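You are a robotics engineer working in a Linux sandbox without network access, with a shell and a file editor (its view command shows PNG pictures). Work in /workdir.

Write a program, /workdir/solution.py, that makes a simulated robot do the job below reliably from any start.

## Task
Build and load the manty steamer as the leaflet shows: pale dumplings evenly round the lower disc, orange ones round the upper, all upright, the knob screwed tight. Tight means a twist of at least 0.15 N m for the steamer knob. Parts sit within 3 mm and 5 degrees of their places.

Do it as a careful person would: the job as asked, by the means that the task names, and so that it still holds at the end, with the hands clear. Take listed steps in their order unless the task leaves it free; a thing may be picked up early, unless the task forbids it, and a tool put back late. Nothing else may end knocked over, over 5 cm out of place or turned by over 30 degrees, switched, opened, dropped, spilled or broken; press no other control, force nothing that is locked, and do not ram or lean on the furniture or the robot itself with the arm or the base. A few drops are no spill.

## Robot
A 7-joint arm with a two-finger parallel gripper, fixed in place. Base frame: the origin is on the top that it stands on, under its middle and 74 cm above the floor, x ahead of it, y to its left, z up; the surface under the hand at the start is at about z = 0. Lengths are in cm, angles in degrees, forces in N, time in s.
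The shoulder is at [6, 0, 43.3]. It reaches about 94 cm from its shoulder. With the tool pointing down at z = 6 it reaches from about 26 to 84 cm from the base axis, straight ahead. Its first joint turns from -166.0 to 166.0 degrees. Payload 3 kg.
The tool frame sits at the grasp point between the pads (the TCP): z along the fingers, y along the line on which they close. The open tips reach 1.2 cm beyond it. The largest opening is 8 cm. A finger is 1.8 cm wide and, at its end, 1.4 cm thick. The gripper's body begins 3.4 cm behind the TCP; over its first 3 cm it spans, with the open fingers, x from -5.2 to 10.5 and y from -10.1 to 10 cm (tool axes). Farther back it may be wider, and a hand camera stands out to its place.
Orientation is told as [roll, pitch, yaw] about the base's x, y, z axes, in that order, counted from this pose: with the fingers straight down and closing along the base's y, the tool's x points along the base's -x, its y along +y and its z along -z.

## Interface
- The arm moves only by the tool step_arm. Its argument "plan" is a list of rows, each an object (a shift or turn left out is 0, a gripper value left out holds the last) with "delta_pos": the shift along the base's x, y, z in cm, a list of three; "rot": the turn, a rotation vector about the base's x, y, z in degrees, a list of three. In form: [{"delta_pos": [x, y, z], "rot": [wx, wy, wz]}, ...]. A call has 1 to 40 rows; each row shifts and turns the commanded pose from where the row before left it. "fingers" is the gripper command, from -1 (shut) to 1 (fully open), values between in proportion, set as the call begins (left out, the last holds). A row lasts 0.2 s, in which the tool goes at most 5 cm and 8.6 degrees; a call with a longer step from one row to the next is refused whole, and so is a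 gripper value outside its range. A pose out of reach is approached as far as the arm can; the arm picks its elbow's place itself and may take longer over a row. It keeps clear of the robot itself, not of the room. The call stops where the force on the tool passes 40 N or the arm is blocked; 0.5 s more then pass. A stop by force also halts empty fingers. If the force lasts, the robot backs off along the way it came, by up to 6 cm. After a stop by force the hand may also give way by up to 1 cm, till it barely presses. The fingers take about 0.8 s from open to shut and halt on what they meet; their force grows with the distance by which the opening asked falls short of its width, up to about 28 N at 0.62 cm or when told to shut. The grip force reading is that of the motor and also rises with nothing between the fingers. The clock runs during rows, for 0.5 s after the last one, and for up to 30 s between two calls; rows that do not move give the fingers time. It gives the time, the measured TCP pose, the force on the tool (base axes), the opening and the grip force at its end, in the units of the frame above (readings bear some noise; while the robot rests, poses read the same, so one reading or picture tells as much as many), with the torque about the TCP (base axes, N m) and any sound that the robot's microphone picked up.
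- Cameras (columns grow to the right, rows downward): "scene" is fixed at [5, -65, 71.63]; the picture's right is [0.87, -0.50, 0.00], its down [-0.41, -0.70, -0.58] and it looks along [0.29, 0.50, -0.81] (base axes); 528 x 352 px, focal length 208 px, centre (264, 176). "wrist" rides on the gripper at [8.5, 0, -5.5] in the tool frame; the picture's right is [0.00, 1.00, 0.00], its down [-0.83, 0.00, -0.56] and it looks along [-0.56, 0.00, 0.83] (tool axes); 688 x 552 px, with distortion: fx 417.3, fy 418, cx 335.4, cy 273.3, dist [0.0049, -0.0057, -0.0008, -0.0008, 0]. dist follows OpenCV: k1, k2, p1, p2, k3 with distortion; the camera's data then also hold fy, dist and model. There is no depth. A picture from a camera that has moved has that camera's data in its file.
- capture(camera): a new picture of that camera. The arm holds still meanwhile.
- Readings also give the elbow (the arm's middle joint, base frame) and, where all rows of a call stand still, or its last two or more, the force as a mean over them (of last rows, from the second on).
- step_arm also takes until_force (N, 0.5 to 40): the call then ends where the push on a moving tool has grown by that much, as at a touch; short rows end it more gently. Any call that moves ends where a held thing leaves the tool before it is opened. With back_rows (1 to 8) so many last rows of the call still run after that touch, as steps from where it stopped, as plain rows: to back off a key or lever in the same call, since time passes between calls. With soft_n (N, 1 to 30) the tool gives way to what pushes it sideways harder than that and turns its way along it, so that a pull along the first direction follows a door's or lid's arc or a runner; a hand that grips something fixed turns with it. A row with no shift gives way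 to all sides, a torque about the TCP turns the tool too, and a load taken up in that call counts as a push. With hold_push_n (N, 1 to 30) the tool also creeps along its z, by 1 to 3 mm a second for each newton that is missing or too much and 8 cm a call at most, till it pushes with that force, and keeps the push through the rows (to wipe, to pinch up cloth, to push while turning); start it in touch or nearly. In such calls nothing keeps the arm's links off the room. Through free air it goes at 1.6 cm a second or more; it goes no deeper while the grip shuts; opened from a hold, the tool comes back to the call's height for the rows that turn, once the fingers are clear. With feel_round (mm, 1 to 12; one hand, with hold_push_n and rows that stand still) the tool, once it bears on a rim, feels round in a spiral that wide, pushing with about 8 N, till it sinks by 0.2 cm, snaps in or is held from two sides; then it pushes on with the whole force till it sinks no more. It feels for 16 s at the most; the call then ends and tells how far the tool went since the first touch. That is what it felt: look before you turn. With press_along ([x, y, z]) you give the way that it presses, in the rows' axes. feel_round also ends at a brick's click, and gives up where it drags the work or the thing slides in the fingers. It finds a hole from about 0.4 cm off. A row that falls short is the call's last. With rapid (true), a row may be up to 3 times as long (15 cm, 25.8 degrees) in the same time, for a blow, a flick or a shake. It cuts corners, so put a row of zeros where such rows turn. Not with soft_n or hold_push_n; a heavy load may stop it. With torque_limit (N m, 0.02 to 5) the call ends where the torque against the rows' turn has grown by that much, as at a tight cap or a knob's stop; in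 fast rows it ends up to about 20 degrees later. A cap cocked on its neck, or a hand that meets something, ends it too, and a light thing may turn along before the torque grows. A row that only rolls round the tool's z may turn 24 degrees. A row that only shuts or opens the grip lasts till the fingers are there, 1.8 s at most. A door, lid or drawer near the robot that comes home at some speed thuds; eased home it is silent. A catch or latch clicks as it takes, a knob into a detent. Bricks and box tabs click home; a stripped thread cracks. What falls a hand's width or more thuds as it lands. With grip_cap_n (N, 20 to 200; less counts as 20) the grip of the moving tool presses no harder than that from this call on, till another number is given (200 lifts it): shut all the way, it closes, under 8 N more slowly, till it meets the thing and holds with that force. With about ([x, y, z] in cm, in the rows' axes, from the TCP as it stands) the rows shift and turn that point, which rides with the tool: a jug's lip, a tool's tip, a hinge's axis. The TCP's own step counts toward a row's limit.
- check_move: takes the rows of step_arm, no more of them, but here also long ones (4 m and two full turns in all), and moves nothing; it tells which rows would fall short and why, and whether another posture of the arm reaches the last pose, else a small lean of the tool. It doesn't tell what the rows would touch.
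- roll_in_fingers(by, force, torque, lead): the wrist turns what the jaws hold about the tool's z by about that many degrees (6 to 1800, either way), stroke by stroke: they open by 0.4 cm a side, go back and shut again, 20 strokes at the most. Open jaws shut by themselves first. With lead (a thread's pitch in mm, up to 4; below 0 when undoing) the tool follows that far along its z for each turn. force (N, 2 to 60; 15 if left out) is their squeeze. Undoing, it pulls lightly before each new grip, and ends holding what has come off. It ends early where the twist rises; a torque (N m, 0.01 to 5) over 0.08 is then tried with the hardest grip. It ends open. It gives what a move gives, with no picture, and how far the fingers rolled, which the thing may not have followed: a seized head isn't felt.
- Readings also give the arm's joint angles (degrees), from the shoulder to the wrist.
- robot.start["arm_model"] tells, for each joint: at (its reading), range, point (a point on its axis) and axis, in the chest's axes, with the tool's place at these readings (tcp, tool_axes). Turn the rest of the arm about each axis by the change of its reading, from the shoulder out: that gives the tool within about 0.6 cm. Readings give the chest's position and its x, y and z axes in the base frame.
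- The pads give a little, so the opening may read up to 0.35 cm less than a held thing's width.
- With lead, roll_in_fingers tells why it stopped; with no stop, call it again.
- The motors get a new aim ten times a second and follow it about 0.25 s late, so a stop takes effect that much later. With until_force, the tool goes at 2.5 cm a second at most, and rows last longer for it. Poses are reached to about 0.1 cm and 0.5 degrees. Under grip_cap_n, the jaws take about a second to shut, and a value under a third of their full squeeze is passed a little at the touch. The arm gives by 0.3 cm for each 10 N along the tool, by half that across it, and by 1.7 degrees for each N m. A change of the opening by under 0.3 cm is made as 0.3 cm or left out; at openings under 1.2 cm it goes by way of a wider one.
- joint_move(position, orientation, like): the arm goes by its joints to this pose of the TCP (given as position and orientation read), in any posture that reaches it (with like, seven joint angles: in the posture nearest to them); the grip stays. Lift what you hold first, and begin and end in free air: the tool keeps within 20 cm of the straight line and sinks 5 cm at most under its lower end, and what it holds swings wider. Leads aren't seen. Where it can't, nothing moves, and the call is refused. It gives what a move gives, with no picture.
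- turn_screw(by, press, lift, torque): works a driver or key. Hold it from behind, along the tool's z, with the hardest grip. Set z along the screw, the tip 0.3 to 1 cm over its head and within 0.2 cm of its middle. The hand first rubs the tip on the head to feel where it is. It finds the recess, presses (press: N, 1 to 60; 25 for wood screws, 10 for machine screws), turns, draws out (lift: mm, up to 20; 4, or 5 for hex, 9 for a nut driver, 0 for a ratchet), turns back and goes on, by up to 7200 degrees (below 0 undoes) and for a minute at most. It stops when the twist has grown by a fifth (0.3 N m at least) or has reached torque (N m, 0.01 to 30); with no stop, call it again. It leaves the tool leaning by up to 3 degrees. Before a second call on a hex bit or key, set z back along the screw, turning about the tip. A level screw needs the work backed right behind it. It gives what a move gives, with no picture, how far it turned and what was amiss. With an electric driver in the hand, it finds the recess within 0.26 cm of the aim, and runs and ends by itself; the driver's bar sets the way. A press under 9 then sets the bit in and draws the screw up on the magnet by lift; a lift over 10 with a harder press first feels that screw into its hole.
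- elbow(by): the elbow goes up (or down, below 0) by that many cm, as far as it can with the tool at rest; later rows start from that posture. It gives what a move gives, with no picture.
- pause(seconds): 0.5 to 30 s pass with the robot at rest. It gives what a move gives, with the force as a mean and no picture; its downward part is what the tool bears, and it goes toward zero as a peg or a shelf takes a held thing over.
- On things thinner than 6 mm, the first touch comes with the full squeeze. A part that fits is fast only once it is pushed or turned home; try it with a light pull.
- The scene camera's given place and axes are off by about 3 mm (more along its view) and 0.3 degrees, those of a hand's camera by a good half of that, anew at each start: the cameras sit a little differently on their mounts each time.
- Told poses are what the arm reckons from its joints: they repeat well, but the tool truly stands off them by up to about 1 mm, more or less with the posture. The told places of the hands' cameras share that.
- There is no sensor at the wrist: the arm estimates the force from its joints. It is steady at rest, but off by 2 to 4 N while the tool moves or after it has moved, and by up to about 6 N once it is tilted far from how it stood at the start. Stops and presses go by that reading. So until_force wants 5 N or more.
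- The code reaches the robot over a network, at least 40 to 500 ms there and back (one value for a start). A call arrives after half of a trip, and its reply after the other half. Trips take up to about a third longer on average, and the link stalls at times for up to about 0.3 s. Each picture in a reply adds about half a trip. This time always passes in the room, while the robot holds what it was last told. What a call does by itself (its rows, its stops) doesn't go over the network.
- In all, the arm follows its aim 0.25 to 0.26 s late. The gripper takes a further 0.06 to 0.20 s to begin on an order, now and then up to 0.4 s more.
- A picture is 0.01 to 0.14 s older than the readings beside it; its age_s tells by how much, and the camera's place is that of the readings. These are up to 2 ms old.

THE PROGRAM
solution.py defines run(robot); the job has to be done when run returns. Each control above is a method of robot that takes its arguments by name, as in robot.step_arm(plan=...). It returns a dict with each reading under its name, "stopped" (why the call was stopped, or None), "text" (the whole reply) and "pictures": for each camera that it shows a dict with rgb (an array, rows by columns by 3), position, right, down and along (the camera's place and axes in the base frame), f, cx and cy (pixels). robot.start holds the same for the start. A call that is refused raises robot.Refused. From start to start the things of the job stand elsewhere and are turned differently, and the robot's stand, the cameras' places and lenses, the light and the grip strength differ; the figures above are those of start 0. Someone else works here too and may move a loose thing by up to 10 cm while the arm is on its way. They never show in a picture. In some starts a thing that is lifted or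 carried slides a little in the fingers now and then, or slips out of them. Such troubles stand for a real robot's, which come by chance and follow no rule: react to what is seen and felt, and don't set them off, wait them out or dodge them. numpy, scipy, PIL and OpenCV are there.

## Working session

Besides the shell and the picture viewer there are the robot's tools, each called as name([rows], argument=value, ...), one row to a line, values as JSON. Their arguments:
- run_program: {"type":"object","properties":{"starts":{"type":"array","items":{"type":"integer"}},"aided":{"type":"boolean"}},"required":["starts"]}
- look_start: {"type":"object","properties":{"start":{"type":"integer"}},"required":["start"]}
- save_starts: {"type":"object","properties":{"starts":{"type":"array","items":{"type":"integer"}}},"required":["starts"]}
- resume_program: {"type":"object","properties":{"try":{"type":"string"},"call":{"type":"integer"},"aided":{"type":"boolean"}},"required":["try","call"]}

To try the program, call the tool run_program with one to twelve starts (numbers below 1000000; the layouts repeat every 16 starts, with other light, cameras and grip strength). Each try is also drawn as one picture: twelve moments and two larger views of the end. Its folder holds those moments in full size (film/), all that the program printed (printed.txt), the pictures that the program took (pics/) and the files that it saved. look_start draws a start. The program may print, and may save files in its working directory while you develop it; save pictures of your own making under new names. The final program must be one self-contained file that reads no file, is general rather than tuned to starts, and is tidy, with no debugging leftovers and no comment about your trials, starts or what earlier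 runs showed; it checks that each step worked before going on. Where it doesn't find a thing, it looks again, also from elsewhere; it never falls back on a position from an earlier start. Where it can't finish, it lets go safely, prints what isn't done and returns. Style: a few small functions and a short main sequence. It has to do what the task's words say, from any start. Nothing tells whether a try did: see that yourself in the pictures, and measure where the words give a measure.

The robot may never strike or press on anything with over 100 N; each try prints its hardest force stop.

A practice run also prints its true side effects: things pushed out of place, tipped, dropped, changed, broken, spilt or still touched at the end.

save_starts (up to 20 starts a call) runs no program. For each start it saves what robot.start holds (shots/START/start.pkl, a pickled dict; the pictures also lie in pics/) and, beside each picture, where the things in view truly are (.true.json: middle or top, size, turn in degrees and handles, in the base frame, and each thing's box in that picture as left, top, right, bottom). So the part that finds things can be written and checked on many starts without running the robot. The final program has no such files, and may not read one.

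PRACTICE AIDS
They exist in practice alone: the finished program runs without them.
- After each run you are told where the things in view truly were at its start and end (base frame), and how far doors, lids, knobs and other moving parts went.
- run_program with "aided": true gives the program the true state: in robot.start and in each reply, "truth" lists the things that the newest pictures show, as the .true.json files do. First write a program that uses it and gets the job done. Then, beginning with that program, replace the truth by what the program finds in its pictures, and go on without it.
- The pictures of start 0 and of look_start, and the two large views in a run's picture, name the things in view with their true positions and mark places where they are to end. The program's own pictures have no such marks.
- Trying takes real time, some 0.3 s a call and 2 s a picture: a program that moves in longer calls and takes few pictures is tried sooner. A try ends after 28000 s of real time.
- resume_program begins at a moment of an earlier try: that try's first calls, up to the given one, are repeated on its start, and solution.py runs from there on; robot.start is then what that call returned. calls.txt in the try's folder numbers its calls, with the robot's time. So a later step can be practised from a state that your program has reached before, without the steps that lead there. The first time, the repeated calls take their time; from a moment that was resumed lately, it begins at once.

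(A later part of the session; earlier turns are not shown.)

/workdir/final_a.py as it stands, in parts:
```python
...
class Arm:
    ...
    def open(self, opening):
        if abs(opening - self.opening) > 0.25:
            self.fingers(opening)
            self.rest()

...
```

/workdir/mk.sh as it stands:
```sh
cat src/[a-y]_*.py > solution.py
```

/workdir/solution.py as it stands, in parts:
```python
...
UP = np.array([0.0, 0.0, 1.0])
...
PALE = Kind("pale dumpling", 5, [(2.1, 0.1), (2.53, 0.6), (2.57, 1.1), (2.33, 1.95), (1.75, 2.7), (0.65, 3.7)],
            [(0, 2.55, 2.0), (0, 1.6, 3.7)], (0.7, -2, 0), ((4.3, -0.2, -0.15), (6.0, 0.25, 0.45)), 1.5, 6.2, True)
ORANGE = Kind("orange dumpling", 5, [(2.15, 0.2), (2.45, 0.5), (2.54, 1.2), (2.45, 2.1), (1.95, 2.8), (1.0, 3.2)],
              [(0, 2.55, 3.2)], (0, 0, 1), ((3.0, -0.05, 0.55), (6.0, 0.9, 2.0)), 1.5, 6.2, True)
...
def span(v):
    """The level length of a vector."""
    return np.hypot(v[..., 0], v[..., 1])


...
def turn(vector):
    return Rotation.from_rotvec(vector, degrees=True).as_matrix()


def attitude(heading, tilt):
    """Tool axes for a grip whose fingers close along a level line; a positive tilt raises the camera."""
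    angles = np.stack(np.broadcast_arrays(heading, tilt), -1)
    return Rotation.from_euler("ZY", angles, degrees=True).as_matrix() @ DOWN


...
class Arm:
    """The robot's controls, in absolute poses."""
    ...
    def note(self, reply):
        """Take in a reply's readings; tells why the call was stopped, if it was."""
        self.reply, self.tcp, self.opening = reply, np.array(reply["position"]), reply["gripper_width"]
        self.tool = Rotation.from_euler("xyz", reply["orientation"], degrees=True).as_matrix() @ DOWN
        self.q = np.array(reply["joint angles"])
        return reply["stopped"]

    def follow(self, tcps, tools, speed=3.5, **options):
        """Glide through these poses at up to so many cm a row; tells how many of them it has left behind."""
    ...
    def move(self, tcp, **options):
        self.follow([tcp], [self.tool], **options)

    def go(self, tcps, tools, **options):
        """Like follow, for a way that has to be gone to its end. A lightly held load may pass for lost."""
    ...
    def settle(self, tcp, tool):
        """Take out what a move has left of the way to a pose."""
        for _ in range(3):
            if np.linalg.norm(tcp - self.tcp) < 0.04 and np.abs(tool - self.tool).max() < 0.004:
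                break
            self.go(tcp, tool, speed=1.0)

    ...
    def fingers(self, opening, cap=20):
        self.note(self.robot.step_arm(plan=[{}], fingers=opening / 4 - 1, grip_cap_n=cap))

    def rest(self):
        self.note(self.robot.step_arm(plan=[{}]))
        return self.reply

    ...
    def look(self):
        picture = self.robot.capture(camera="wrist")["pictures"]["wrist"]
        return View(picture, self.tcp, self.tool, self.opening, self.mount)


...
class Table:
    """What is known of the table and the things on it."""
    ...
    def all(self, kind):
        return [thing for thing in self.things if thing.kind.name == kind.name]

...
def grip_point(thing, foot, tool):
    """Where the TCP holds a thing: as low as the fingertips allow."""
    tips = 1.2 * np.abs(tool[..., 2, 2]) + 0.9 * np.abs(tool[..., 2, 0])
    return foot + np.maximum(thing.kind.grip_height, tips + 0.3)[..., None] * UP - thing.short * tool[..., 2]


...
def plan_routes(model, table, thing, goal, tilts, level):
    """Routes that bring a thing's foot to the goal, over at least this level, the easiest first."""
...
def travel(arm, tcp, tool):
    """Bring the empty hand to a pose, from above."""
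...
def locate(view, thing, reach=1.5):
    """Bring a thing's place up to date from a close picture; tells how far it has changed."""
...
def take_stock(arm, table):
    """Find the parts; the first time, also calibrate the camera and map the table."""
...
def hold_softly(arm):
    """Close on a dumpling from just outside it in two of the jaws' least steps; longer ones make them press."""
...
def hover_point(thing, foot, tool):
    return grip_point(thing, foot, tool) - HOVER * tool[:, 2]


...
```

```bash
cd /workdir && cat > t62.py <<'EOF'
import glob,re,numpy as np,collections
R=[]
for d in sorted(glob.glob('runs/037_start*')):
    for l in open(d+'/printed.txt').read().split('\n'):
        m=re.search(r'TRY (\S+) (\S+) (\d) (.*)',l)
        if m and m.group(1) in 'acde':
            s=[tuple(map(float,x.split(','))) for x in re.findall(r'\(([^)]*)\)',m.group(4))]
            R.append((m.group(2),int(m.group(3)),s))
for kind in ('pale','oran'):
    for lo,hi in ((5.0,5.2),(5.2,5.24),(5.24,5.28),(5.28,5.32),(5.32,5.36),(5.36,5.42),(5.42,5.6)):
        S=[r for r in R if r[0]==kind and lo<=r[2][0][0]<hi]
        if not S: continue
        G=[r for r in S if not r[1]]
        print(kind,lo,len(S),'ev',sum(r[1] for r in S),'at',collections.Counter(len(r[2])-2 for r in S if r[1]),'F0',np.mean([r[2][0][1] for r in S]).round(2),'final',np.percentile([r[2][-2][0] for r in G],[0,50,100]),'F',np.mean([r[2][-2][1] for r in G]).round(2), 'maxF', max(max(x[1] for x in r[2]) for r in G))
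print([r[2][-2] for r in R if r[1] and r[2][0][0]<5.28])
EOF
python3 t62.py
```

```text
pale 5.0 47 ev 3 at Counter({3: 2, 1: 1}) F0 0.06 final [4.49 4.64 4.7 ] F 1.36 maxF 2.6
pale 5.2 38 ev 6 at Counter({3: 6}) F0 0.06 final [4.58 4.66 4.77] F 1.39 maxF 2.6
pale 5.24 39 ev 6 at Counter({3: 6}) F0 0.07 final [4.69 4.7  4.78] F 1.15 maxF 2.5
pale 5.28 21 ev 0 at Counter() F0 0.06 final [4.7  4.74 4.85] F 0.97 maxF 1.8
pale 5.32 18 ev 4 at Counter({3: 4}) F0 0.08 final [4.65 4.77 4.88] F 0.94 maxF 1.8
pale 5.36 71 ev 9 at Counter({3: 9}) F0 0.06 final [4.68 4.81 5.4 ] F 0.75 maxF 1.7
pale 5.42 26 ev 2 at Counter({4: 1, 3: 1}) F0 0.08 final [4.84 4.87 4.96] F 0.48 maxF 1.5
oran 5.0 44 ev 5 at Counter({3: 5}) F0 0.07 final [4.49 4.66 4.7 ] F 1.53 maxF 2.6
oran 5.2 18 ev 8 at Counter({3: 6, 4: 1, 1: 1}) F0 0.06 final [4.6  4.67 4.7 ] F 1.44 maxF 2.1
oran 5.24 25 ev 1 at Counter({3: 1}) F0 0.08 final [4.68 4.71 4.85] F 1.25 maxF 2.9
oran 5.28 16 ev 2 at Counter({3: 2}) F0 0.05 final [4.73 4.75 4.78] F 1.1 maxF 1.6
oran 5.32 20 ev 3 at Counter({3: 3}) F0 0.05 final [4.74 4.77 4.83] F 1.04 maxF 2.4
oran 5.36 41 ev 2 at Counter({3: 2}) F0 0.07 final [4.77 4.81 4.88] F 0.93 maxF 2.2
oran 5.42 16 ev 0 at Counter() F0 0.02 final [4.83 4.88 5.  ] F 1.12 maxF 1.9
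[(4.15, 13.7), (4.26, 17.0), (4.22, 16.9), (4.04, 11.2), (4.21, 0.2), (4.02, 9.2), (4.29, 0.9), (4.51, 2.9), (4.13, 10.4), (4.08, 10.0), (4.4, 0.7), (4.18, 9.7), (4.37, 0.4), (4.33, 8.6), (4.14, 9.8), (4.14, 9.4), (4.33, 0.4), (4.18, 0.1), (4.14, 8.4), (4.18, 0.0), (4.14, 8.7), (4.22, 0.0), (4.11, 9.5), (4.18, 11.4), (4.14, 8.6), (4.25, 10.8), (4.14, 9.7), (4.4, 8.2), (4.22, 10.1)]
```

```bash
cd /workdir && cat > exp15.py <<'EOF'

def _run(robot):
    arm = Arm(robot)
    for n in range(REP):
        arm.fingers(WIDTH, cap=20); r = [(arm.opening, arm.reply['grasp_force'])]
        for k in range(RESTS):
            arm.rest(); r.append((arm.opening, arm.reply['grasp_force']))
        arm.fingers(6.2); arm.rest(); log(*r)
    arm.move(arm.tcp - 7 * arm.tool[:, 2]); arm.look()
EOF
(cat src_051/[a-z]_*.py exp15.py; echo 'WIDTH, REP, RESTS = 0, 1, 0') > solution.py
```

```text
(no output)
```

resume_program(try="053_start996", call=334)

```text
start 996: the program ran to its end; ended at 515 s after 5 calls; force stops 0; side effects: mt meat broken; picture: runs/057_start996/film.png
truly, at the start (base frame, cm): steamer stand middle [48.1, 21.7, 7.4], turned -2.0 degrees; steamer disc middle [26.6, 35.2, 2.8], turned 7.0 degrees; meat dumpling middle [23.0, -0.2, 3.1], turned -5.0 degrees; meat dumpling middle [31.5, -1.1, 3.1], turned 45.0 degrees; meat dumpling middle [40.2, -1.5, 3.1], turned 95.0 degrees; meat dumpling middle [27.8, 6.6, 3.1], turned 145.0 degrees; meat dumpling middle [36.5, 5.7, 3.1], turned -165.0 degrees; steamer disc middle [78.9, 36.9, 2.8], turned -4.0 degrees; pumpkin dumpling middle [68.8, 9.6, 2.8], turned -16.0 degrees; pumpkin dumpling middle [77.0, 7.0, 2.8], turned 34.0 degrees; pumpkin dumpling middle [85.4, 4.8, 2.8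], turned 84.0 degrees; pumpkin dumpling middle [74.9, 15.2, 2.8], turned 134.0 degrees; pumpkin dumpling middle [83.3, 12.7, 2.8], turned -176.0 degrees; steamer knob middle [54.0, 6.1, 1.9], turned -30.0 degrees; meat dumpling board middle [31.8, 2.5, 0.6], turned -5.0 degrees; pumpkin dumpling board middle [78.0, 10.4, 0.6], turned -16.0 degrees
truly, at the end (base frame, cm): steamer stand middle [48.1, 21.7, 7.4], turned -2.0 degrees; steamer disc middle [48.0, 21.7, 5.0], turned -30.0 degrees; meat dumpling middle [22.8, -0.2, 3.1], turned -8.0 degrees; meat dumpling middle [52.5, 17.3, 4.4], turned 15.0 degrees; meat dumpling middle [45.3, 16.3, 4.4], turned 13.0 degrees; meat dumpling middle [47.0, 27.7, 4.4], turned -155.0 degrees; meat dumpling middle [42.0, 22.6, 4.4], turned -120.0 degrees; steamer disc middle [78.9, 36.9, 2.8], turned -4.0 degrees; pumpkin dumpling middle [68.8, 9.6, 2.8], turned -16.0 degrees; pumpkin dumpling middle [77.0, 7.0, 2.8], turned 34.0 degrees; pumpkin dumpling middle [85.4, 4.8, 2.8], turned 84.0 degrees; pumpkin dumpling middle [74.9, 15.2, 2.8], turned 134.0 degrees; pumpkin dumpling middle [83.3, 12.7, 2.8], turned -176.0 degrees; steamer knob middle [54.0, 6.1, 1.9], turned -30.0 degrees; meat dumpling board middle [31.8, 2.5, 0.6], turned -5.0 degrees
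```

```bash
cd /workdir && grep -v '^$' runs/057_start996/printed.txt | cut -c1-300; (cat src_051/[a-z]_*.py exp15.py; echo 'WIDTH, REP, RESTS = 4.3, 8, 0') > solution.py
```

```text
[3/0] (3.92, 14.4)
```

resume_program(try="053_start996", call=334)

```text
start 996: the program ran to its end; ended at 538 s after 26 calls; force stops 0; side effects: mt meat broken; picture: runs/058_start996/film.png
truly, at the start (base frame, cm): steamer stand middle [48.1, 21.7, 7.4], turned -2.0 degrees; steamer disc middle [26.6, 35.2, 2.8], turned 7.0 degrees; meat dumpling middle [23.0, -0.2, 3.1], turned -5.0 degrees; meat dumpling middle [31.5, -1.1, 3.1], turned 45.0 degrees; meat dumpling middle [40.2, -1.5, 3.1], turned 95.0 degrees; meat dumpling middle [27.8, 6.6, 3.1], turned 145.0 degrees; meat dumpling middle [36.5, 5.7, 3.1], turned -165.0 degrees; steamer disc middle [78.9, 36.9, 2.8], turned -4.0 degrees; pumpkin dumpling middle [68.8, 9.6, 2.8], turned -16.0 degrees; pumpkin dumpling middle [77.0, 7.0, 2.8], turned 34.0 degrees; pumpkin dumpling middle [85.4, 4.8, 2.8], turned 84.0 degrees; pumpkin dumpling middle [74.9, 15.2, 2.8], turned 134.0 degrees; pumpkin dumpling middle [83.3, 12.7, 2.8], turned -176.0 degrees; steamer knob middle [54.0, 6.1, 1.9], turned -30.0 degrees; meat dumpling board middle [31.8, 2.5, 0.6], turned -5.0 degrees; pumpkin dumpling board middle [78.0, 10.4, 0.6], turned -16.0 degrees
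truly, at the end (base frame, cm): steamer stand middle [48.1, 21.7, 7.4], turned -2.0 degrees; steamer disc middle [48.0, 21.7, 5.0], turned -30.0 degrees; meat dumpling middle [22.9, -0.2, 3.1], turned -8.0 degrees; meat dumpling middle [52.5, 17.3, 4.4], turned 15.0 degrees; meat dumpling middle [45.3, 16.3, 4.4], turned 13.0 degrees; meat dumpling middle [47.0, 27.7, 4.4], turned -155.0 degrees; meat dumpling middle [42.0, 22.6, 4.4], turned -120.0 degrees; steamer disc middle [78.9, 36.9, 2.8], turned -4.0 degrees; pumpkin dumpling middle [68.8, 9.6, 2.8], turned -16.0 degrees; pumpkin dumpling middle [77.0, 7.0, 2.8], turned 34.0 degrees; pumpkin dumpling middle [85.4, 4.8, 2.8], turned 84.0 degrees; pumpkin dumpling middle [74.9, 15.2, 2.8], turned 134.0 degrees; pumpkin dumpling middle [83.3, 12.7, 2.8], turned -176.0 degrees; steamer knob middle [54.0, 6.1, 1.9], turned -30.0 degrees; meat dumpling board middle [31.8, 2.5, 0.6], turned -5.0 degrees
```

```bash
cd /workdir && grep -v '^$' runs/058_start996/printed.txt | cut -c1-300; sh mk.sh
```

```text
[1/0]       > step_arm stopped in row 1: the held thing left the tool; the commanded pose is now the measured one [] [22.92, -0.21, 3.06]
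[3/0] (3.78, 11.0)
[6/0] (4.28, 4.6)
[7/0]       > step_arm stopped in row 1: the held thing left the tool; the commanded pose is now the measured one [] [22.92, -0.2, 3.02]
[9/0] (4.18, 2.5)
[12/0] (4.36, 2.0)
[15/0] (4.32, 2.1)
[16/0]       > step_arm stopped in row 1: the held thing left the tool; the commanded pose is now the measured one [] [22.92, -0.18, 2.95]
[18/0] (4.18, 2.1)
[21/0] (4.36, 2.1)
[22/0]       > step_arm stopped in row 1: the held thing left the tool; the commanded pose is now the measured one [] [22.94, -0.2, 2.92]
[24/0] (4.1, 3.2)
```

```bash
cd /workdir && (cat src_051/[a-z]_*.py exp15.py; echo 'WIDTH, REP, RESTS = 4.68, 25, 3') > solution.py
```

```text
(no output)
```

resume_program(try="053_start996", call=334)

```text
start 996: the program ran to its end; ended at 651 s after 152 calls; force stops 0; side effects: none; picture: runs/059_start996/film.png
truly, at the start (base frame, cm): steamer stand middle [48.1, 21.7, 7.4], turned -2.0 degrees; steamer disc middle [26.6, 35.2, 2.8], turned 7.0 degrees; meat dumpling middle [23.0, -0.2, 3.1], turned -5.0 degrees; meat dumpling middle [31.5, -1.1, 3.1], turned 45.0 degrees; meat dumpling middle [40.2, -1.5, 3.1], turned 95.0 degrees; meat dumpling middle [27.8, 6.6, 3.1], turned 145.0 degrees; meat dumpling middle [36.5, 5.7, 3.1], turned -165.0 degrees; steamer disc middle [78.9, 36.9, 2.8], turned -4.0 degrees; pumpkin dumpling middle [68.8, 9.6, 2.8], turned -16.0 degrees; pumpkin dumpling middle [77.0, 7.0, 2.8], turned 34.0 degrees; pumpkin dumpling middle [85.4, 4.8, 2.8], turned 84.0 degrees; pumpkin dumpling middle [74.9, 15.2, 2.8], turned 134.0 degrees; pumpkin dumpling middle [83.3, 12.7, 2.8], turned -176.0 degrees; steamer knob middle [54.0, 6.1, 1.9], turned -30.0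 degrees; meat dumpling board middle [31.8, 2.5, 0.6], turned -5.0 degrees; pumpkin dumpling board middle [78.0, 10.4, 0.6], turned -16.0 degrees
truly, at the end (base frame, cm): steamer stand middle [48.1, 21.7, 7.4], turned -2.0 degrees; steamer disc middle [48.0, 21.7, 5.0], turned -30.0 degrees; meat dumpling middle [23.1, -0.1, 3.1], turned -6.0 degrees; meat dumpling middle [52.5, 17.3, 4.4], turned 15.0 degrees; meat dumpling middle [45.3, 16.3, 4.4], turned 13.0 degrees; meat dumpling middle [47.0, 27.7, 4.4], turned -155.0 degrees; meat dumpling middle [42.0, 22.6, 4.4], turned -120.0 degrees; steamer disc middle [78.9, 36.9, 2.8], turned -4.0 degrees; pumpkin dumpling middle [68.8, 9.6, 2.8], turned -16.0 degrees; pumpkin dumpling middle [77.0, 7.0, 2.8], turned 34.0 degrees; pumpkin dumpling middle [85.4, 4.8, 2.8], turned 84.0 degrees; pumpkin dumpling middle [74.9, 15.2, 2.8], turned 134.0 degrees; pumpkin dumpling middle [83.3, 12.7, 2.8], turned -176.0 degrees; steamer knob middle [54.0, 6.1, 1.9], turned -30.0 degrees; meat dumpling board middle [31.8, 2.5, 0.6], turned -5.0 degrees
```

```bash
cd /workdir && grep -v '^$' runs/059_start996/printed.txt | cut -c1-150; sh mk.sh
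```

```text
[1/0]       > step_arm stopped in row 1: the held thing left the tool; the commanded pose is now the measured one [] [22.86, -0.16, 2.93]
[6/0] (4.1, 10.2) (4.72, 7.2) (4.68, 0.5) (4.68, 0.9)
[12/0] (4.72, 1.2) (4.72, 0.6) (4.72, 0.6) (4.72, 0.4)
[13/0]       > step_arm stopped in row 1: the held thing left the tool; the commanded pose is now the measured one [] [22.87, -0.16, 2.92]
[18/0] (4.64, 1.4) (4.61, 0.8) (4.61, 1.1) (4.61, 1.2)
[19/0]       > step_arm stopped in row 1: the held thing left the tool; the commanded pose is now the measured one [] [22.87, -0.15, 2.91]
[24/0] (4.61, 0.9) (4.61, 0.6) (4.61, 0.8) (4.61, 0.9)
[26/0]       > step_arm stopped in row 1: the held thing left the tool; the commanded pose is now the measured one [] [22.87, -0.15, 2.9]
[30/0] (4.68, 2.8) (4.61, 1.4) (4.61, 0.5) (4.61, 1.1)
[31/0]       > step_arm stopped in row 1: the held thing left the tool; the commanded pose is now the measured one [] [22.87, -0.14, 2.91]
[36/0] (4.64, 1.2) (4.61, 1.5) (4.61, 1.2) (4.61, 0.6)
[38/0]       > step_arm stopped in row 1: the held thing left the tool; the commanded pose is now the measured one [] [22.87, -0.14, 2.89]
[42/0] (4.68, 2.6) (4.61, 1.4) (4.61, 0.9) (4.61, 1.0)
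[43/0]       > step_arm stopped in row 1: the held thing left the tool; the commanded pose is now the measured one [] [22.88, -0.14, 2.88]
[48/0] (4.64, 1.5) (4.64, 1.4) (4.64, 0.9) (4.64, 0.8)
[50/0]       > step_arm stopped in row 1: the held thing left the tool; the commanded pose is now the measured one [] [22.88, -0.14, 2.87]
[54/0] (4.68, 1.4) (4.68, 1.6) (4.68, 0.9) (4.68, 0.8)
[60/0] (4.72, 1.0) (4.72, 0.8) (4.72, 1.0) (4.72, 0.4)
[61/0]       > step_arm stopped in row 1: the held thing left the tool; the commanded pose is now the measured one [] [22.86, -0.13, 2.83]
[66/0] (4.64, 1.2) (4.64, 1.0) (4.64, 1.7) (4.64, 1.0)
[68/0]       > step_arm stopped in row 1: the held thing left the tool; the commanded pose is now the measured one [] [22.86, -0.13, 2.82]
[72/0] (4.72, 1.2) (4.68, 0.6) (4.68, 1.2) (4.68, 1.0)
[73/0]       > step_arm stopped in row 1: the held thing left the tool; the commanded pose is now the measured one [] [22.87, -0.12, 2.8]
[78/0] (4.61, 1.0) (4.61, 1.3) (4.61, 1.3) (4.61, 1.2)
[79/0]       > step_arm stopped in row 1: the held thing left the tool; the commanded pose is now the measured one [] [22.87, -0.12, 2.79]
[84/0] (4.64, 1.2) (4.61, 1.3) (4.61, 1.3) (4.61, 0.7)
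[85/0]       > step_arm stopped in row 1: the held thing left the tool; the commanded pose is now the measured one [] [22.89, -0.13, 2.78]
[90/0] (4.61, 1.4) (4.61, 0.7) (4.61, 1.0) (4.61, 1.5)
[91/0]       > step_arm stopped in row 1: the held thing left the tool; the commanded pose is now the measured one [] [22.9, -0.13, 2.78]
[96/0] (4.64, 1.6) (4.64, 1.0) (4.64, 1.3) (4.64, 0.9)
[97/0]       > step_arm stopped in row 1: the held thing left the tool; the commanded pose is now the measured one [] [22.9, -0.13, 2.77]
[102/0] (4.61, 0.8) (4.61, 1.0) (4.61, 0.9) (4.61, 1.5)
[103/0]       > step_arm stopped in row 1: the held thing left the tool; the commanded pose is now the measured one [] [22.91, -0.12, 2.76]
[108/0] (4.61, 1.2) (4.61, 1.7) (4.61, 1.3) (4.61, 1.3)
[109/0]       > step_arm stopped in row 1: the held thing left the tool; the commanded pose is now the measured one [] [22.91, -0.12, 2.75]
[114/0] (4.61, 1.1) (4.61, 1.2) (4.61, 0.5) (4.61, 1.1)
[116/0]       > step_arm stopped in row 1: the held thing left the tool; the commanded pose is now the measured one [] [22.92, -0.12, 2.74]
[120/0] (4.64, 2.4) (4.61, 1.0) (4.61, 0.8) (4.61, 1.3)
[121/0]       > step_arm stopped in row 1: the held thing left the tool; the commanded pose is now the measured one [] [22.91, -0.1, 2.72]
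[126/0] (4.61, 1.3) (4.61, 0.7) (4.61, 0.8) (4.61, 1.1)
[127/0]       > step_arm stopped in row 1: the held thing left the tool; the commanded pose is now the measured one [] [22.92, -0.09, 2.72]
[132/0] (4.61, 1.3) (4.61, 1.7) (4.61, 1.0) (4.61, 0.2)
[133/0]       > step_arm stopped in row 1: the held thing left the tool; the commanded pose is now the measured one [] [22.92, -0.09, 2.72]
[138/0] (4.61, 1.5) (4.61, 1.0) (4.61, 1.2) (4.61, 1.3)
[139/0]       > step_arm stopped in row 1: the held thing left the tool; the commanded pose is now the measured one [] [22.93, -0.09, 2.72]
[144/0] (4.61, 1.8) (4.61, 0.5) (4.61, 0.7) (4.61, 1.2)
[146/0]       > step_arm stopped in row 1: the held thing left the tool; the commanded pose is now the measured one [] [22.93, -0.08, 2.72]
[150/0] (4.64, 2.1) (4.61, 1.5) (4.61, 1.1) (4.61, 1.3)
```

```bash
cd /workdir && tail -42 runs/023_start2/solution.py | cut -c1-170; grep TRY runs/023_start2/printed.txt | sort -k3,3 | cut -c1-140; cat exp3.py | head -50
```

```text
    arm, table = Arm(robot), Table()
    views = survey(arm, table); table.map_tall_things(views); calibrate(arm, table)
    return arm, table
def _run(robot):
    arm, table = setup(robot)
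    rng = np.random.default_rng(int(arm.tcp[0] * 1000) % 1000)
    def cmd(w, cap=20, plan=[{}]):
        arm.note(robot.r.step_arm(plan=plan, fingers=w / 4 - 1, grip_cap_n=cap)); return (arm.opening, arm.reply['grasp_force'])
    def rest():
        arm.note(robot.r.step_arm(plan=[{}])); return (arm.opening, arm.reply['grasp_force'])
    S = {
        'A': lambda: [cmd(4.75)],
        'B': lambda: [cmd(4.75, 200)],
        'C': lambda: [cmd(5.4), cmd(5.08), cmd(4.76)],
        'D': lambda: [cmd(5.15), cmd(4.8)],
        'E': lambda: [cmd(4.87)],
        'F': lambda: [cmd(4.75, 20, [{'delta_pos': [0, 0, 0.02]}, {'delta_pos': [0, 0, -0.02]}] * 3)],
        'G': lambda: [cmd(5.4, 200), cmd(5.08, 200), cmd(4.76, 200)],
    }
    for thing in table.all(PALE) + table.all(ORANGE):
        route = plan_route(arm.model, table, thing, thing.at + [.1, 0, 0], (-20, -10, 0, 10, 20, 30, 40), 5)
        if route is None: continue
        tool = route.take
        arm.open(6.2)
        travel(arm, grip_point(thing, thing.at, tool) - HOVER * tool[:, 2], tool, route.posture)
        need = True
        for k in rng.permutation(list(S)):
            if need:
                arm.go(grip_point(thing, thing.at, tool) - HOVER * tool[:, 2], tool)
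                try: locate(arm.look(), thing)
                except Setback: break
                grip = grip_point(thing, thing.at, tool)
                arm.go(grip, tool, speed=1); arm.settle(grip, tool)
            t0 = arm.reply['clock']
            r = S[k]()
            for _ in range(3):
                if r[-1][1] > 7 or r[-1][0] < 4.4: break
                r.append(rest())
            need = max(f for _, f in r) > 3 or min(w for w, _ in r) < 4.6
            log('TRY', k, thing.kind.name[:4], int(need), *r)
            cmd(6.2); rest()
        arm.go(arm.tcp - HOVER * tool[:, 2], tool)
[111/26] TRY A oran 1 (4.78, 3.2) (4.7, 1.7) (4.7, 1.8) (4.7, 1.2)
[145/31] TRY A oran 1 (4.24, 9.5)
[158/33] TRY A oran 0 (4.78, 1.7) (4.75, 0.8) (4.75, 1.0) (4.75, 0.9)
[168/34] TRY A oran 0 (4.81, 1.5) (4.75, 0.8) (4.75, 0.6) (4.75, 0.4)
[66/20] TRY A pale 0 (4.7, 1.3) (4.67, 1.0) (4.67, 0.7) (4.67, 0.8)
[82/22] TRY A pale 0 (4.67, 1.3) (4.67, 1.1) (4.67, 1.0) (4.67, 1.4)
[92/23] TRY A pale 0 (4.78, 2.0) (4.75, 0.6) (4.75, 0.7) (4.75, 1.5)
[106/25] TRY B oran 0 (4.83, 2.4) (4.81, 1.0) (4.81, 0.8) (4.81, 1.4)
[133/29] TRY B oran 1 (4.67, 16.5)
[158/33] TRY B oran 0 (4.83, 1.5) (4.75, 0.4) (4.75, 1.2) (4.75, 1.4)
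[168/34] TRY B oran 0 (4.83, 1.3) (4.78, 1.4) (4.78, 1.1) (4.78, 0.5)
[60/19] TRY B pale 1 (4.48, 12.9)
[76/21] TRY B pale 1 (4.19, 9.0)
[92/23] TRY B pale 0 (4.78, 2.0) (4.75, 1.2) (4.75, 0.8) (4.75, 0.9)
[100/24] TRY C oran 1 (5.37, 0.1) (5.1, 1.0) (4.29, 9.9)
[151/32] TRY C oran 1 (5.37, 0.1) (5.1, 0.5) (4.32, 0.1)
[158/33] TRY C oran 0 (5.43, 0.1) (5.13, 0.0) (4.75, 0.5) (4.75, 0.8) (4.75, 0.5) (4.75, 0.5)
[168/34] TRY C oran 0 (5.43, 0.0) (5.13, 0.0) (4.78, 1.7) (4.75, 0.9) (4.75, 1.1) (4.75, 1.0)
[54/18] TRY C pale 0 (5.4, 0.1) (5.1, 0.1) (4.72, 1.3) (4.72, 1.0) (4.72, 1.6) (4.72, 1.3)
[82/22] TRY C pale 0 (5.37, 0.0) (5.08, 0.1) (4.7, 1.3) (4.67, 0.4) (4.67, 0.7) (4.67, 0.7)
[92/23] TRY C pale 1 (5.37, 0.1) (5.08, 0.2) (4.19, 7.8)
[123/28] TRY D oran 0 (5.1, 0.0) (4.81, 1.6) (4.81, 1.5) (4.81, 1.1) (4.81, 1.8)
[139/30] TRY D oran 0 (5.18, 0.0) (4.81, 1.9) (4.78, 1.2) (4.78, 1.5) (4.78, 0.3)
[158/33] TRY D oran 0 (5.16, 0.0) (4.81, 1.2) (4.78, 0.8) (4.78, 0.4) (4.78, 0.8)
[168/34] TRY D oran 0 (5.18, 0.1) (4.83, 0.6) (4.81, 0.6) (4.81, 0.0) (4.81, 0.7)
[54/18] TRY D pale 0 (5.18, 0.0) (4.83, 0.6) (4.83, 0.8) (4.83, 0.8) (4.83, 0.4)
[76/21] TRY D pale 0 (5.16, 0.0) (4.81, 0.4) (4.81, 0.2) (4.81, 0.1) (4.81, 0.2)
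[92/23] TRY D pale 0 (5.18, 0.1) (4.78, 1.2) (4.81, 1.7) (4.81, 0.7) (4.81, 0.9)
[117/27] TRY E oran 1 (4.35, 8.5)
[139/30] TRY E oran 1 (4.35, 7.8)
[158/33] TRY E oran 0 (4.86, 1.0) (4.86, 1.1) (4.86, 0.7) (4.86, 0.1)
[168/34] TRY E oran 0 (4.89, 0.7) (4.89, 0.5) (4.89, 1.1) (4.89, 0.9)
[54/18] TRY E pale 1 (4.32, 8.0)
[82/22] TRY E pale 1 (4.89, 0.1) (4.43, 10.4)
[92/23] TRY E pale 0 (4.89, 0.7) (4.89, 0.6) (4.89, 0.5) (4.89, 0.3)
[100/24] TRY F oran 0 (4.78, 1.8) (4.78, 1.0) (4.78, 1.4) (4.78, 0.8)
[139/30] TRY F oran 0 (4.75, 0.8) (4.78, 1.2) (4.78, 1.1) (4.78, 1.1)
[158/33] TRY F oran 0 (4.72, 1.1) (4.7, 1.2) (4.7, 1.1) (4.7, 1.2)
[168/34] TRY F oran 0 (4.78, 0.5) (4.78, 0.5) (4.78, 0.3) (4.78, 0.8)
[54/18] TRY F pale 0 (4.78, 0.7) (4.78, 0.9) (4.78, 0.6) (4.78, 0.7)
[82/22] TRY F pale 0 (4.7, 0.5) (4.67, 1.0) (4.67, 0.8) (4.67, 0.9)
[92/23] TRY F pale 0 (4.75, 0.5) (4.75, 1.0) (4.75, 1.4) (4.75, 1.0)
[106/25] TRY G oran 1 (5.4, 0.1) (5.1, 0.1) (4.24, 9.4)
[133/29] TRY G oran 0 (5.4, 0.1) (5.1, 0.1) (4.75, 0.8) (4.78, 0.5) (4.78, 0.5) (4.78, 1.1)
[158/33] TRY G oran 0 (5.37, 0.1) (5.05, 0.1) (4.72, 1.4) (4.7, 0.6) (4.7, 0.9) (4.7, 1.3)
[168/34] TRY G oran 0 (5.4, 0.1) (5.1, 0.0) (4.72, 0.8) (4.72, 1.1) (4.72, 1.0) (4.72, 1.2)
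[54/18] TRY G pale 0 (5.37, 0.2) (5.08, 0.0) (4.7, 1.3) (4.67, 1.5) (4.67, 1.9) (4.67, 0.7)
[76/21] TRY G pale 0 (5.4, 0.0) (5.1, 0.1) (4.7, 0.8) (4.67, 1.3) (4.67, 1.0) (4.67, 1.2)
[92/23] TRY G pale 0 (5.37, 0.0) (5.1, 0.7) (4.67, 2.1) (4.67, 1.5) (4.67, 1.2) (4.67, 1.7)
def setup(robot):
    arm, table = Arm(robot), Table()
    views = survey(arm, table); table.map_tall_things(views); calibrate(arm, table)
    return arm, table
def _run(robot):
    arm, table = setup(robot)
    def rd(): return (arm.opening, arm.reply['grasp_force'], arm.reply['contact_force'][2])
    n = 0
    for thing in table.all(PALE) + table.all(ORANGE):
        n += 1
        for tilts in ((0, 20, 37, 51)[n % 4],), (-20, -10, 0, 10, 20, 30, 40):
            route = plan_route(arm.model, table, thing, thing.at + [.1, 0, 0], tilts, 5)
            if route: break
        if route is None: continue
        tool = route.take
        try:
            travel(arm, grip_point(thing, thing.at, tool) - HOVER * tool[:, 2], tool, route.posture)
            for w in (4.75, 4.55):
                arm.open(6.2)
                locate(arm.look(), thing); t0 = truth(thing.kind, thing.at)
                arm.fingers(w); arm.rest()
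                grip = grip_point(thing, thing.at, tool)
                arm.go(grip + 2.5 * UP, tool, speed=2); arm.rest(); r = [rd()]
                arm.go(grip, tool, speed=0.5); r.append(rd()); arm.settle(grip, tool); arm.rest(); r.append(rd())
                arm.look(); t1 = truth(thing.kind, thing.at)
                arm.follow([grip + 3 * UP], [tool], speed=1); r.append(rd()); arm.rest(); r.append(rd())
                arm.look(); t2 = truth(thing.kind, thing.at)
                arm.follow([grip], [tool], speed=1); arm.open(6.2)
                log('TRY', w, thing.kind.name[:4], desc(route)[:4], *r, '\n      ', t1 - t0, t2 - t0)
                arm.go(arm.tcp - HOVER * tool[:, 2], tool)
        except Setback as e:
            log('SETBACK', e); arm.open(6.2); arm.move(arm.tcp + 8 * UP)
```

```bash
cd /workdir && cat > exp16.py <<'EOF'

def _run(robot):
    arm = Arm(robot)
    here = np.array([29.0, 0.5, 1.2])
    def tell(tag):
        arm.look()
        T = [t for t in DEV['truth'] if 'meat dumpling' == t['name'] and span(np.array(t['centre']) - here) < 14]
        log(tag, arm.tcp, arm.opening, arm.reply['grasp_force'], [(t['centre'], t['tilt']) for t in T])
    tool = attitude(0, 0)
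    arm.open(6.2)
    travel(arm, here + 10 * UP, tool); tell('over')
    grip = here + 2.7 * UP
    arm.go(grip, tool, speed=1); arm.settle(grip, tool); tell('at')
    hold_softly(arm); tell('held')
    for k in range(1, 11):
        arm.follow([grip + [0.8 * k, 0, -0.1 * k]], [tool], speed=0.5); tell('roll')
    arm.open(6.2); tell('open')
    arm.move(arm.tcp + 7 * UP); tell('up')
EOF
cat src_051/[a-z]_*.py exp16.py > solution.py
```

```text
(no output)
```

resume_program(try="053_start996", call=356, aided=true)

```text
start 996: the program ran to its end; ended at 581 s after 44 calls; force stops 0; side effects: none; picture: runs/060_start996/film.png
truly, at the start (base frame, cm): steamer stand middle [48.1, 21.7, 7.4], turned -2.0 degrees; steamer disc middle [26.6, 35.2, 2.8], turned 7.0 degrees; meat dumpling middle [23.0, -0.2, 3.1], turned -5.0 degrees; meat dumpling middle [31.5, -1.1, 3.1], turned 45.0 degrees; meat dumpling middle [40.2, -1.5, 3.1], turned 95.0 degrees; meat dumpling middle [27.8, 6.6, 3.1], turned 145.0 degrees; meat dumpling middle [36.5, 5.7, 3.1], turned -165.0 degrees; steamer disc middle [78.9, 36.9, 2.8], turned -4.0 degrees; pumpkin dumpling middle [68.8, 9.6, 2.8], turned -16.0 degrees; pumpkin dumpling middle [77.0, 7.0, 2.8], turned 34.0 degrees; pumpkin dumpling middle [85.4, 4.8, 2.8], turned 84.0 degrees; pumpkin dumpling middle [74.9, 15.2, 2.8], turned 134.0 degrees; pumpkin dumpling middle [83.3, 12.7, 2.8], turned -176.0 degrees; steamer knob middle [54.0, 6.1, 1.9], turned -30.0 degrees; meat dumpling board middle [31.8, 2.5, 0.6], turned -5.0 degrees; pumpkin dumpling board middle [78.0, 10.4, 0.6], turned -16.0 degrees
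truly, at the end (base frame, cm): steamer stand middle [48.1, 21.7, 7.4], turned -2.0 degrees; steamer disc middle [48.0, 21.7, 5.0], turned -30.0 degrees; meat dumpling middle [36.1, 0.5, 3.1], turned -157.0 degrees; meat dumpling middle [52.5, 17.3, 4.4], turned 15.0 degrees; meat dumpling middle [45.3, 16.3, 4.4], turned 13.0 degrees; meat dumpling middle [47.0, 27.7, 4.4], turned -155.0 degrees; meat dumpling middle [42.0, 22.6, 4.4], turned -120.0 degrees; steamer disc middle [78.9, 36.9, 2.8], turned -4.0 degrees; pumpkin dumpling middle [68.8, 9.6, 2.8], turned -16.0 degrees; pumpkin dumpling middle [77.0, 7.0, 2.8], turned 34.0 degrees; pumpkin dumpling middle [85.4, 4.8, 2.8], turned 84.0 degrees; pumpkin dumpling middle [74.9, 15.2, 2.8], turned 134.0 degrees; pumpkin dumpling middle [83.3, 12.7, 2.8], turned -176.0 degrees; steamer knob middle [54.0, 6.1, 1.9], turned -30.0 degrees; meat dumpling board middle [31.8, 2.5, 0.6], turned -5.0 degrees; pumpkin dumpling board middle [78.0, 10.4, 0.6], turned -16.0 degrees
```

```bash
cd /workdir && grep -v '^$' runs/060_start996/printed.txt | cut -c1-150; sh mk.sh
```

```text
[6/1] TILTED meat dumpling [29.0, 0.5, 3.1] 180
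[6/1] over [28.99  0.47 11.19] 6.08 0.1 [([29.0, 0.5, 3.1], 180)]
[11/2] at [29.03  0.53  3.88] 6.08 0.1 [([29.0, 0.5, 3.1], 180)]
[17/2]       > step_arm stopped in row 1: the held thing left the tool; the commanded pose is now the measured one [] [29.04, 0.53, 3.88]
[18/2]      jaw 5.29 (5.0, 0.5) (5.0, 0.2) (4.79, 2.0) (4.75, 1.2)
[19/3] held [29.04  0.53  3.88] 4.75 1.0 [([29.0, 0.6, 3.1], 180)]
[21/4] roll [29.79  0.57  3.84] 4.75 1.3 [([29.6, 0.6, 3.1], 173)]
[23/5] TILTED meat dumpling [30.2, 0.6, 3.1] 160
[23/5] roll [30.6   0.45  3.69] 4.75 1.4 [([30.2, 0.6, 3.1], 160)]
[25/6] roll [31.42  0.48  3.58] 4.75 0.7 [([30.9, 0.6, 3.1], 152)]
[27/7] TILTED meat dumpling [31.6, 0.6, 3.1] 149
[27/7] roll [32.12  0.48  3.54] 4.75 0.6 [([31.6, 0.6, 3.1], 149)]
[29/8] roll [33.06  0.5   3.4 ] 4.75 0.8 [([32.5, 0.6, 3.0], 144)]
[31/9] roll [33.75  0.5   3.28] 4.75 1.3 [([33.1, 0.6, 3.0], 138)]
[33/10] roll [34.6   0.49  3.23] 4.75 0.5 [([33.9, 0.6, 3.1], 131)]
[35/11] TILTED meat dumpling [34.7, 0.5, 3.1] 126
[35/11] roll [35.47  0.53  3.1 ] 4.75 1.3 [([34.7, 0.5, 3.1], 126)]
[37/12] roll [36.16  0.47  3.04] 4.75 1.4 [([35.4, 0.5, 3.1], 126)]
[39/13] roll [37.    0.48  2.88] 4.75 0.9 [([36.1, 0.5, 3.1], 126)]
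[42/14] open [37.    0.48  2.88] 6.23 0.2 [([36.1, 0.5, 3.1], 126)]
[44/15] up [37.03  0.48  9.86] 6.23 0.0 [([36.1, 0.5, 3.1], 126)]
```

```bash
cd /workdir && (cat src_051/[a-z]_*.py exp15.py; echo 'WIDTH, REP, RESTS = 4.5, 3, 6') > solution.py
```

```text
(no output)
```

resume_program(try="053_start996", call=334)

```text
start 996: the program ran to its end; ended at 536 s after 29 calls; force stops 0; side effects: none; picture: runs/061_start996/film.png
truly, at the start (base frame, cm): steamer stand middle [48.1, 21.7, 7.4], turned -2.0 degrees; steamer disc middle [26.6, 35.2, 2.8], turned 7.0 degrees; meat dumpling middle [23.0, -0.2, 3.1], turned -5.0 degrees; meat dumpling middle [31.5, -1.1, 3.1], turned 45.0 degrees; meat dumpling middle [40.2, -1.5, 3.1], turned 95.0 degrees; meat dumpling middle [27.8, 6.6, 3.1], turned 145.0 degrees; meat dumpling middle [36.5, 5.7, 3.1], turned -165.0 degrees; steamer disc middle [78.9, 36.9, 2.8], turned -4.0 degrees; pumpkin dumpling middle [68.8, 9.6, 2.8], turned -16.0 degrees; pumpkin dumpling middle [77.0, 7.0, 2.8], turned 34.0 degrees; pumpkin dumpling middle [85.4, 4.8, 2.8], turned 84.0 degrees; pumpkin dumpling middle [74.9, 15.2, 2.8], turned 134.0 degrees; pumpkin dumpling middle [83.3, 12.7, 2.8], turned -176.0 degrees; steamer knob middle [54.0, 6.1, 1.9], turned -30.0 degrees; meat dumpling board middle [31.8, 2.5, 0.6], turned -5.0 degrees; pumpkin dumpling board middle [78.0, 10.4, 0.6], turned -16.0 degrees
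truly, at the end (base frame, cm): steamer stand middle [48.1, 21.7, 7.4], turned -2.0 degrees; steamer disc middle [48.0, 21.7, 5.0], turned -30.0 degrees; meat dumpling middle [22.8, -0.2, 3.1], turned -8.0 degrees; meat dumpling middle [52.5, 17.3, 4.4], turned 15.0 degrees; meat dumpling middle [45.3, 16.3, 4.4], turned 13.0 degrees; meat dumpling middle [47.0, 27.7, 4.4], turned -155.0 degrees; meat dumpling middle [42.0, 22.6, 4.4], turned -120.0 degrees; steamer disc middle [78.9, 36.9, 2.8], turned -4.0 degrees; pumpkin dumpling middle [68.8, 9.6, 2.8], turned -16.0 degrees; pumpkin dumpling middle [77.0, 7.0, 2.8], turned 34.0 degrees; pumpkin dumpling middle [85.4, 4.8, 2.8], turned 84.0 degrees; pumpkin dumpling middle [74.9, 15.2, 2.8], turned 134.0 degrees; pumpkin dumpling middle [83.3, 12.7, 2.8], turned -176.0 degrees; steamer knob middle [54.0, 6.1, 1.9], turned -30.0 degrees; meat dumpling board middle [31.8, 2.5, 0.6], turned -5.0 degrees
```

```bash
cd /workdir && grep -v '^$' runs/061_start996/printed.txt | cut -c1-150; (cat src_051/[a-z]_*.py exp15.py; echo 'WIDTH, REP, RESTS = 4.4, 3, 6') > solution.py
```

```text
[1/0]       > step_arm stopped in row 1: the held thing left the tool; the commanded pose is now the measured one [] [22.88, -0.15, 3.07]
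[9/0] (4.46, 0.1) (4.5, 1.1) (4.5, 1.0) (4.5, 1.3) (4.5, 1.4) (4.5, 0.9) (4.5, 1.7)
[11/0]       > step_arm stopped in row 1: the held thing left the tool; the commanded pose is now the measured one [] [22.89, -0.19, 3.03]
[18/0] (4.39, 20.9) (3.89, 8.6) (4.57, 1.5) (4.5, 0.6) (4.5, 1.2) (4.5, 0.7) (4.5, 1.1)
[19/0]       > step_arm stopped in row 1: the held thing left the tool; the commanded pose is now the measured one [] [22.88, -0.19, 3.02]
[27/0] (4.54, 0.0) (3.82, 8.0) (4.54, 0.4) (4.5, 0.4) (4.5, 0.9) (4.5, 0.8) (4.5, 0.7)
```

resume_program(try="053_start996", call=334)

```text
start 996: the program ran to its end; ended at 535 s after 29 calls; force stops 0; side effects: none; picture: runs/062_start996/film.png
truly, at the start (base frame, cm): steamer stand middle [48.1, 21.7, 7.4], turned -2.0 degrees; steamer disc middle [26.6, 35.2, 2.8], turned 7.0 degrees; meat dumpling middle [23.0, -0.2, 3.1], turned -5.0 degrees; meat dumpling middle [31.5, -1.1, 3.1], turned 45.0 degrees; meat dumpling middle [40.2, -1.5, 3.1], turned 95.0 degrees; meat dumpling middle [27.8, 6.6, 3.1], turned 145.0 degrees; meat dumpling middle [36.5, 5.7, 3.1], turned -165.0 degrees; steamer disc middle [78.9, 36.9, 2.8], turned -4.0 degrees; pumpkin dumpling middle [68.8, 9.6, 2.8], turned -16.0 degrees; pumpkin dumpling middle [77.0, 7.0, 2.8], turned 34.0 degrees; pumpkin dumpling middle [85.4, 4.8, 2.8], turned 84.0 degrees; pumpkin dumpling middle [74.9, 15.2, 2.8], turned 134.0 degrees; pumpkin dumpling middle [83.3, 12.7, 2.8], turned -176.0 degrees; steamer knob middle [54.0, 6.1, 1.9], turned -30.0 degrees; meat dumpling board middle [31.8, 2.5, 0.6], turned -5.0 degrees; pumpkin dumpling board middle [78.0, 10.4, 0.6], turned -16.0 degrees
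truly, at the end (base frame, cm): steamer stand middle [48.1, 21.7, 7.4], turned -2.0 degrees; steamer disc middle [48.0, 21.7, 5.0], turned -30.0 degrees; meat dumpling middle [23.0, -0.1, 3.1], turned -6.0 degrees; meat dumpling middle [52.5, 17.3, 4.4], turned 15.0 degrees; meat dumpling middle [45.3, 16.3, 4.4], turned 13.0 degrees; meat dumpling middle [47.0, 27.7, 4.4], turned -155.0 degrees; meat dumpling middle [42.0, 22.6, 4.4], turned -120.0 degrees; steamer disc middle [78.9, 36.9, 2.8], turned -4.0 degrees; pumpkin dumpling middle [68.8, 9.6, 2.8], turned -16.0 degrees; pumpkin dumpling middle [77.0, 7.0, 2.8], turned 34.0 degrees; pumpkin dumpling middle [85.4, 4.8, 2.8], turned 84.0 degrees; pumpkin dumpling middle [74.9, 15.2, 2.8], turned 134.0 degrees; pumpkin dumpling middle [83.3, 12.7, 2.8], turned -176.0 degrees; steamer knob middle [54.0, 6.1, 1.9], turned -30.0 degrees; meat dumpling board middle [31.8, 2.5, 0.6], turned -5.0 degrees
```

```bash
cd /workdir && grep -v '^$' runs/062_start996/printed.txt | cut -c1-150; sh mk.sh; for s in 430 770 996 883; do echo $s; grep -v '^$' runs/052_start$s/printed.txt | uniq -c | head -20; done; grep -h "SETBACK\|jaw\|JAW" runs/053_start430/printed.txt | cut -c1-110
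```

```text
[1/0]       > step_arm stopped in row 1: the held thing left the tool; the commanded pose is now the measured one [] [22.86, -0.16, 2.94]
[9/0] (4.28, 4.3) (4.28, 3.6) (4.28, 3.2) (4.28, 3.6) (4.28, 3.6) (4.28, 3.2) (4.28, 3.6)
[10/0]       > step_arm stopped in row 1: the held thing left the tool; the commanded pose is now the measured one [] [22.86, -0.16, 2.91]
[18/0] (4.28, 3.9) (4.25, 3.8) (4.25, 3.8) (4.25, 3.9) (4.25, 3.5) (4.25, 3.8) (4.25, 3.9)
[19/0]       > step_arm stopped in row 1: the held thing left the tool; the commanded pose is now the measured one [] [22.89, -0.13, 2.9]
[27/0] (4.28, 3.5) (4.25, 3.6) (4.28, 3.2) (4.28, 3.3) (4.28, 3.4) (4.28, 3.4) (4.28, 3.5)
430
      1 Setback: the fingers began to press
      1 Setback: the pale dumpling didn't come along
      1 Setback: the fingers began to press
      1 Setback: stopped in row 6: the held thing left the tool; the commanded pose is now the measured one
      1 Setback: the fingers began to press
      1 The steamer is built and loaded, and its knob is tight.
770
      1 Setback: the arm fell short
      1 Setback: the fingers began to press
      1 Setback: the arm fell short
      1 Setback: the pale dumpling didn't come along
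      3 Setback: the fingers began to press
      1 The steamer is built and loaded, and its knob is tight.
996
      6 Setback: the arm fell short
      1 Setback: the pale dumpling has slipped out of the fingers
      1 The steamer is built and loaded, and its knob is tight.
883
      1 Setback: the fingers began to press
      1 Setback: the pale dumpling didn't come along
     18 Setback: the pale dumpling is not where it was
      1 Not done: pale dumplings, upper disc, orange dumplings, knob upright, knob on the rod, knob tight
[97/24]      jaw 5.29 (5.0, 0.8) (5.0, 0.4) (4.68, 2.1) (4.64, 1.8)
[146/27]      jaw 5.26 (4.97, 0.8) (4.97, 0.2) (4.72, 1.8) (4.72, 0.8)
[196/30]      JAW EVENT 5.29 (5.0, 0.1) (5.0, 0.5) (4.14, 8.6)
[196/30] SETBACK the fingers began to press
[253/45]      JAW EVENT 5.29 (5.0, 0.4) (5.0, 0.4) (4.18, 9.4)
[253/45] SETBACK the fingers began to press
[310/60]      jaw 5.29 (5.0, 0.0) (5.0, 0.0) (4.72, 0.8) (4.72, 0.5)
[359/63]      jaw 5.33 (5.04, 0.7) (5.04, 0.3) (4.68, 2.5) (4.86, 0.8)
[366/63] SETBACK the pale dumpling didn't come along
[428/78]      jaw 5.29 (5.0, 0.6) (5.0, 0.7) (4.68, 2.0) (4.64, 1.5)
[477/81]      jaw 5.36 (5.08, 0.0) (5.08, 0.2) (4.79, 1.2) (4.79, 0.5)
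[484/81] SETBACK the pale dumpling didn't come along
[547/96]      jaw 5.29 (5.0, 0.1) (5.0, 0.1) (4.72, 1.1) (4.72, 0.8)
[600/100] SETBACK stopped in row 8: the held thing left the tool; the commanded pose is now the measured one
[710/125]      jaw 5.36 (5.08, 0.1) (5.08, 0.4) (4.82, 1.8) (4.82, 1.3)
[756/128]      jaw 5.29 (5.0, 1.0) (5.0, 0.6) (4.68, 1.6) (4.68, 1.3)
[808/131]      JAW EVENT 5.36 (5.08, 0.4) (5.08, 0.2) (4.9, 0.3) (4.21, 8.4)
[808/131] SETBACK the fingers began to press
[861/146]      jaw 5.26 (4.97, 0.3) (4.97, 0.4) (4.64, 2.1) (4.61, 1.5)
[911/149]      jaw 5.33 (5.08, 0.5) (5.08, 0.9) (4.61, 2.9) (4.9, 1.1)
[918/149] SETBACK the orange dumpling didn't come along
[983/164]      jaw 5.33 (5.0, 0.0) (5.0, 0.1) (4.68, 1.7) (4.64, 1.1)
[1033/167]      jaw 5.36 (5.08, 0.9) (5.08, 0.7) (4.75, 1.8) (4.72, 1.1)
[1084/170]      jaw 5.29 (5.0, 1.3) (5.0, 0.9) (4.75, 1.8) (4.75, 0.9)
```

```bash
cd /workdir && cat > exp17.py <<'EOF'

def _run(robot):
    arm, table = Arm(robot), Table()
    take_stock(arm, table)
    rng = np.random.default_rng(int(arm.tcp[0] * 1000) % 1000)
    def cmd(w, cap=20):
        t = arm.reply['clock']
        arm.note(robot.r.step_arm(plan=[{}], fingers=w / 4 - 1, grip_cap_n=cap)); return (arm.opening, arm.reply['grasp_force'], round(arm.reply['clock'] - t, 2))
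    def rest():
        arm.note(robot.r.step_arm(plan=[{}])); return (arm.opening, arm.reply['grasp_force'])
    V = dict(a=(6.2, 4.68), b=(6.2, 4.62), c=(6.2, 4.75), d=(5.45, 4.68), e=(5.25, 4.68), f=(5.8, 4.68), g=(7.0, 4.68), h=(6.6, 4.68))
    for thing in table.all(PALE) + table.all(ORANGE):
        if not 24 < span(thing.at) < 82: continue
        route = next(plan_routes(arm.model, table, thing, thing.at + [.1, 0, 0], (-20, -10, 0, 10, 20, 30, 40), 5), None)
        if route is None: continue
        tool0 = route.tools[0]
        try:
            arm.open(6.2)
            travel(arm, hover_point(thing, thing.at, tool0), tool0)
            need, events = True, 0
            for k in np.concatenate([rng.permutation(list(V)) for _ in range(4)]):
                if need:
                    arm.open(6.2)
                    arm.go(hover_point(thing, thing.at, tool0), tool0)
                    locate(arm.look(), thing)
                start, goal = V[k]
                r = [cmd(start)]
                tool = turn(rng.uniform(-8, 8) * UP) @ tool0
                grip = grip_point(thing, thing.at, tool) + rng.normal(0, .03, 3)
                arm.follow([grip], [tool], speed=1.5)
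                r += [cmd(goal), rest(), rest()]
                need = max(x[1] for x in r) > 3.6 or min(x[0] for x in r) < goal - .22
                log('TRY', k, thing.kind.name[:4], int(need), events, *r)
                events += need
                cmd(6.2)
            arm.go(hover_point(thing, thing.at, tool0), tool0)
            log('EVENTS', thing.kind.name, thing.at, events)
        except Setback as e:
            log('SETBACK', e); arm.open(6.2); arm.move(arm.tcp - 7 * arm.tool[:, 2])
EOF
cat src_051/[a-z]_*.py exp17.py > solution.py
```

```text
(no output)
```

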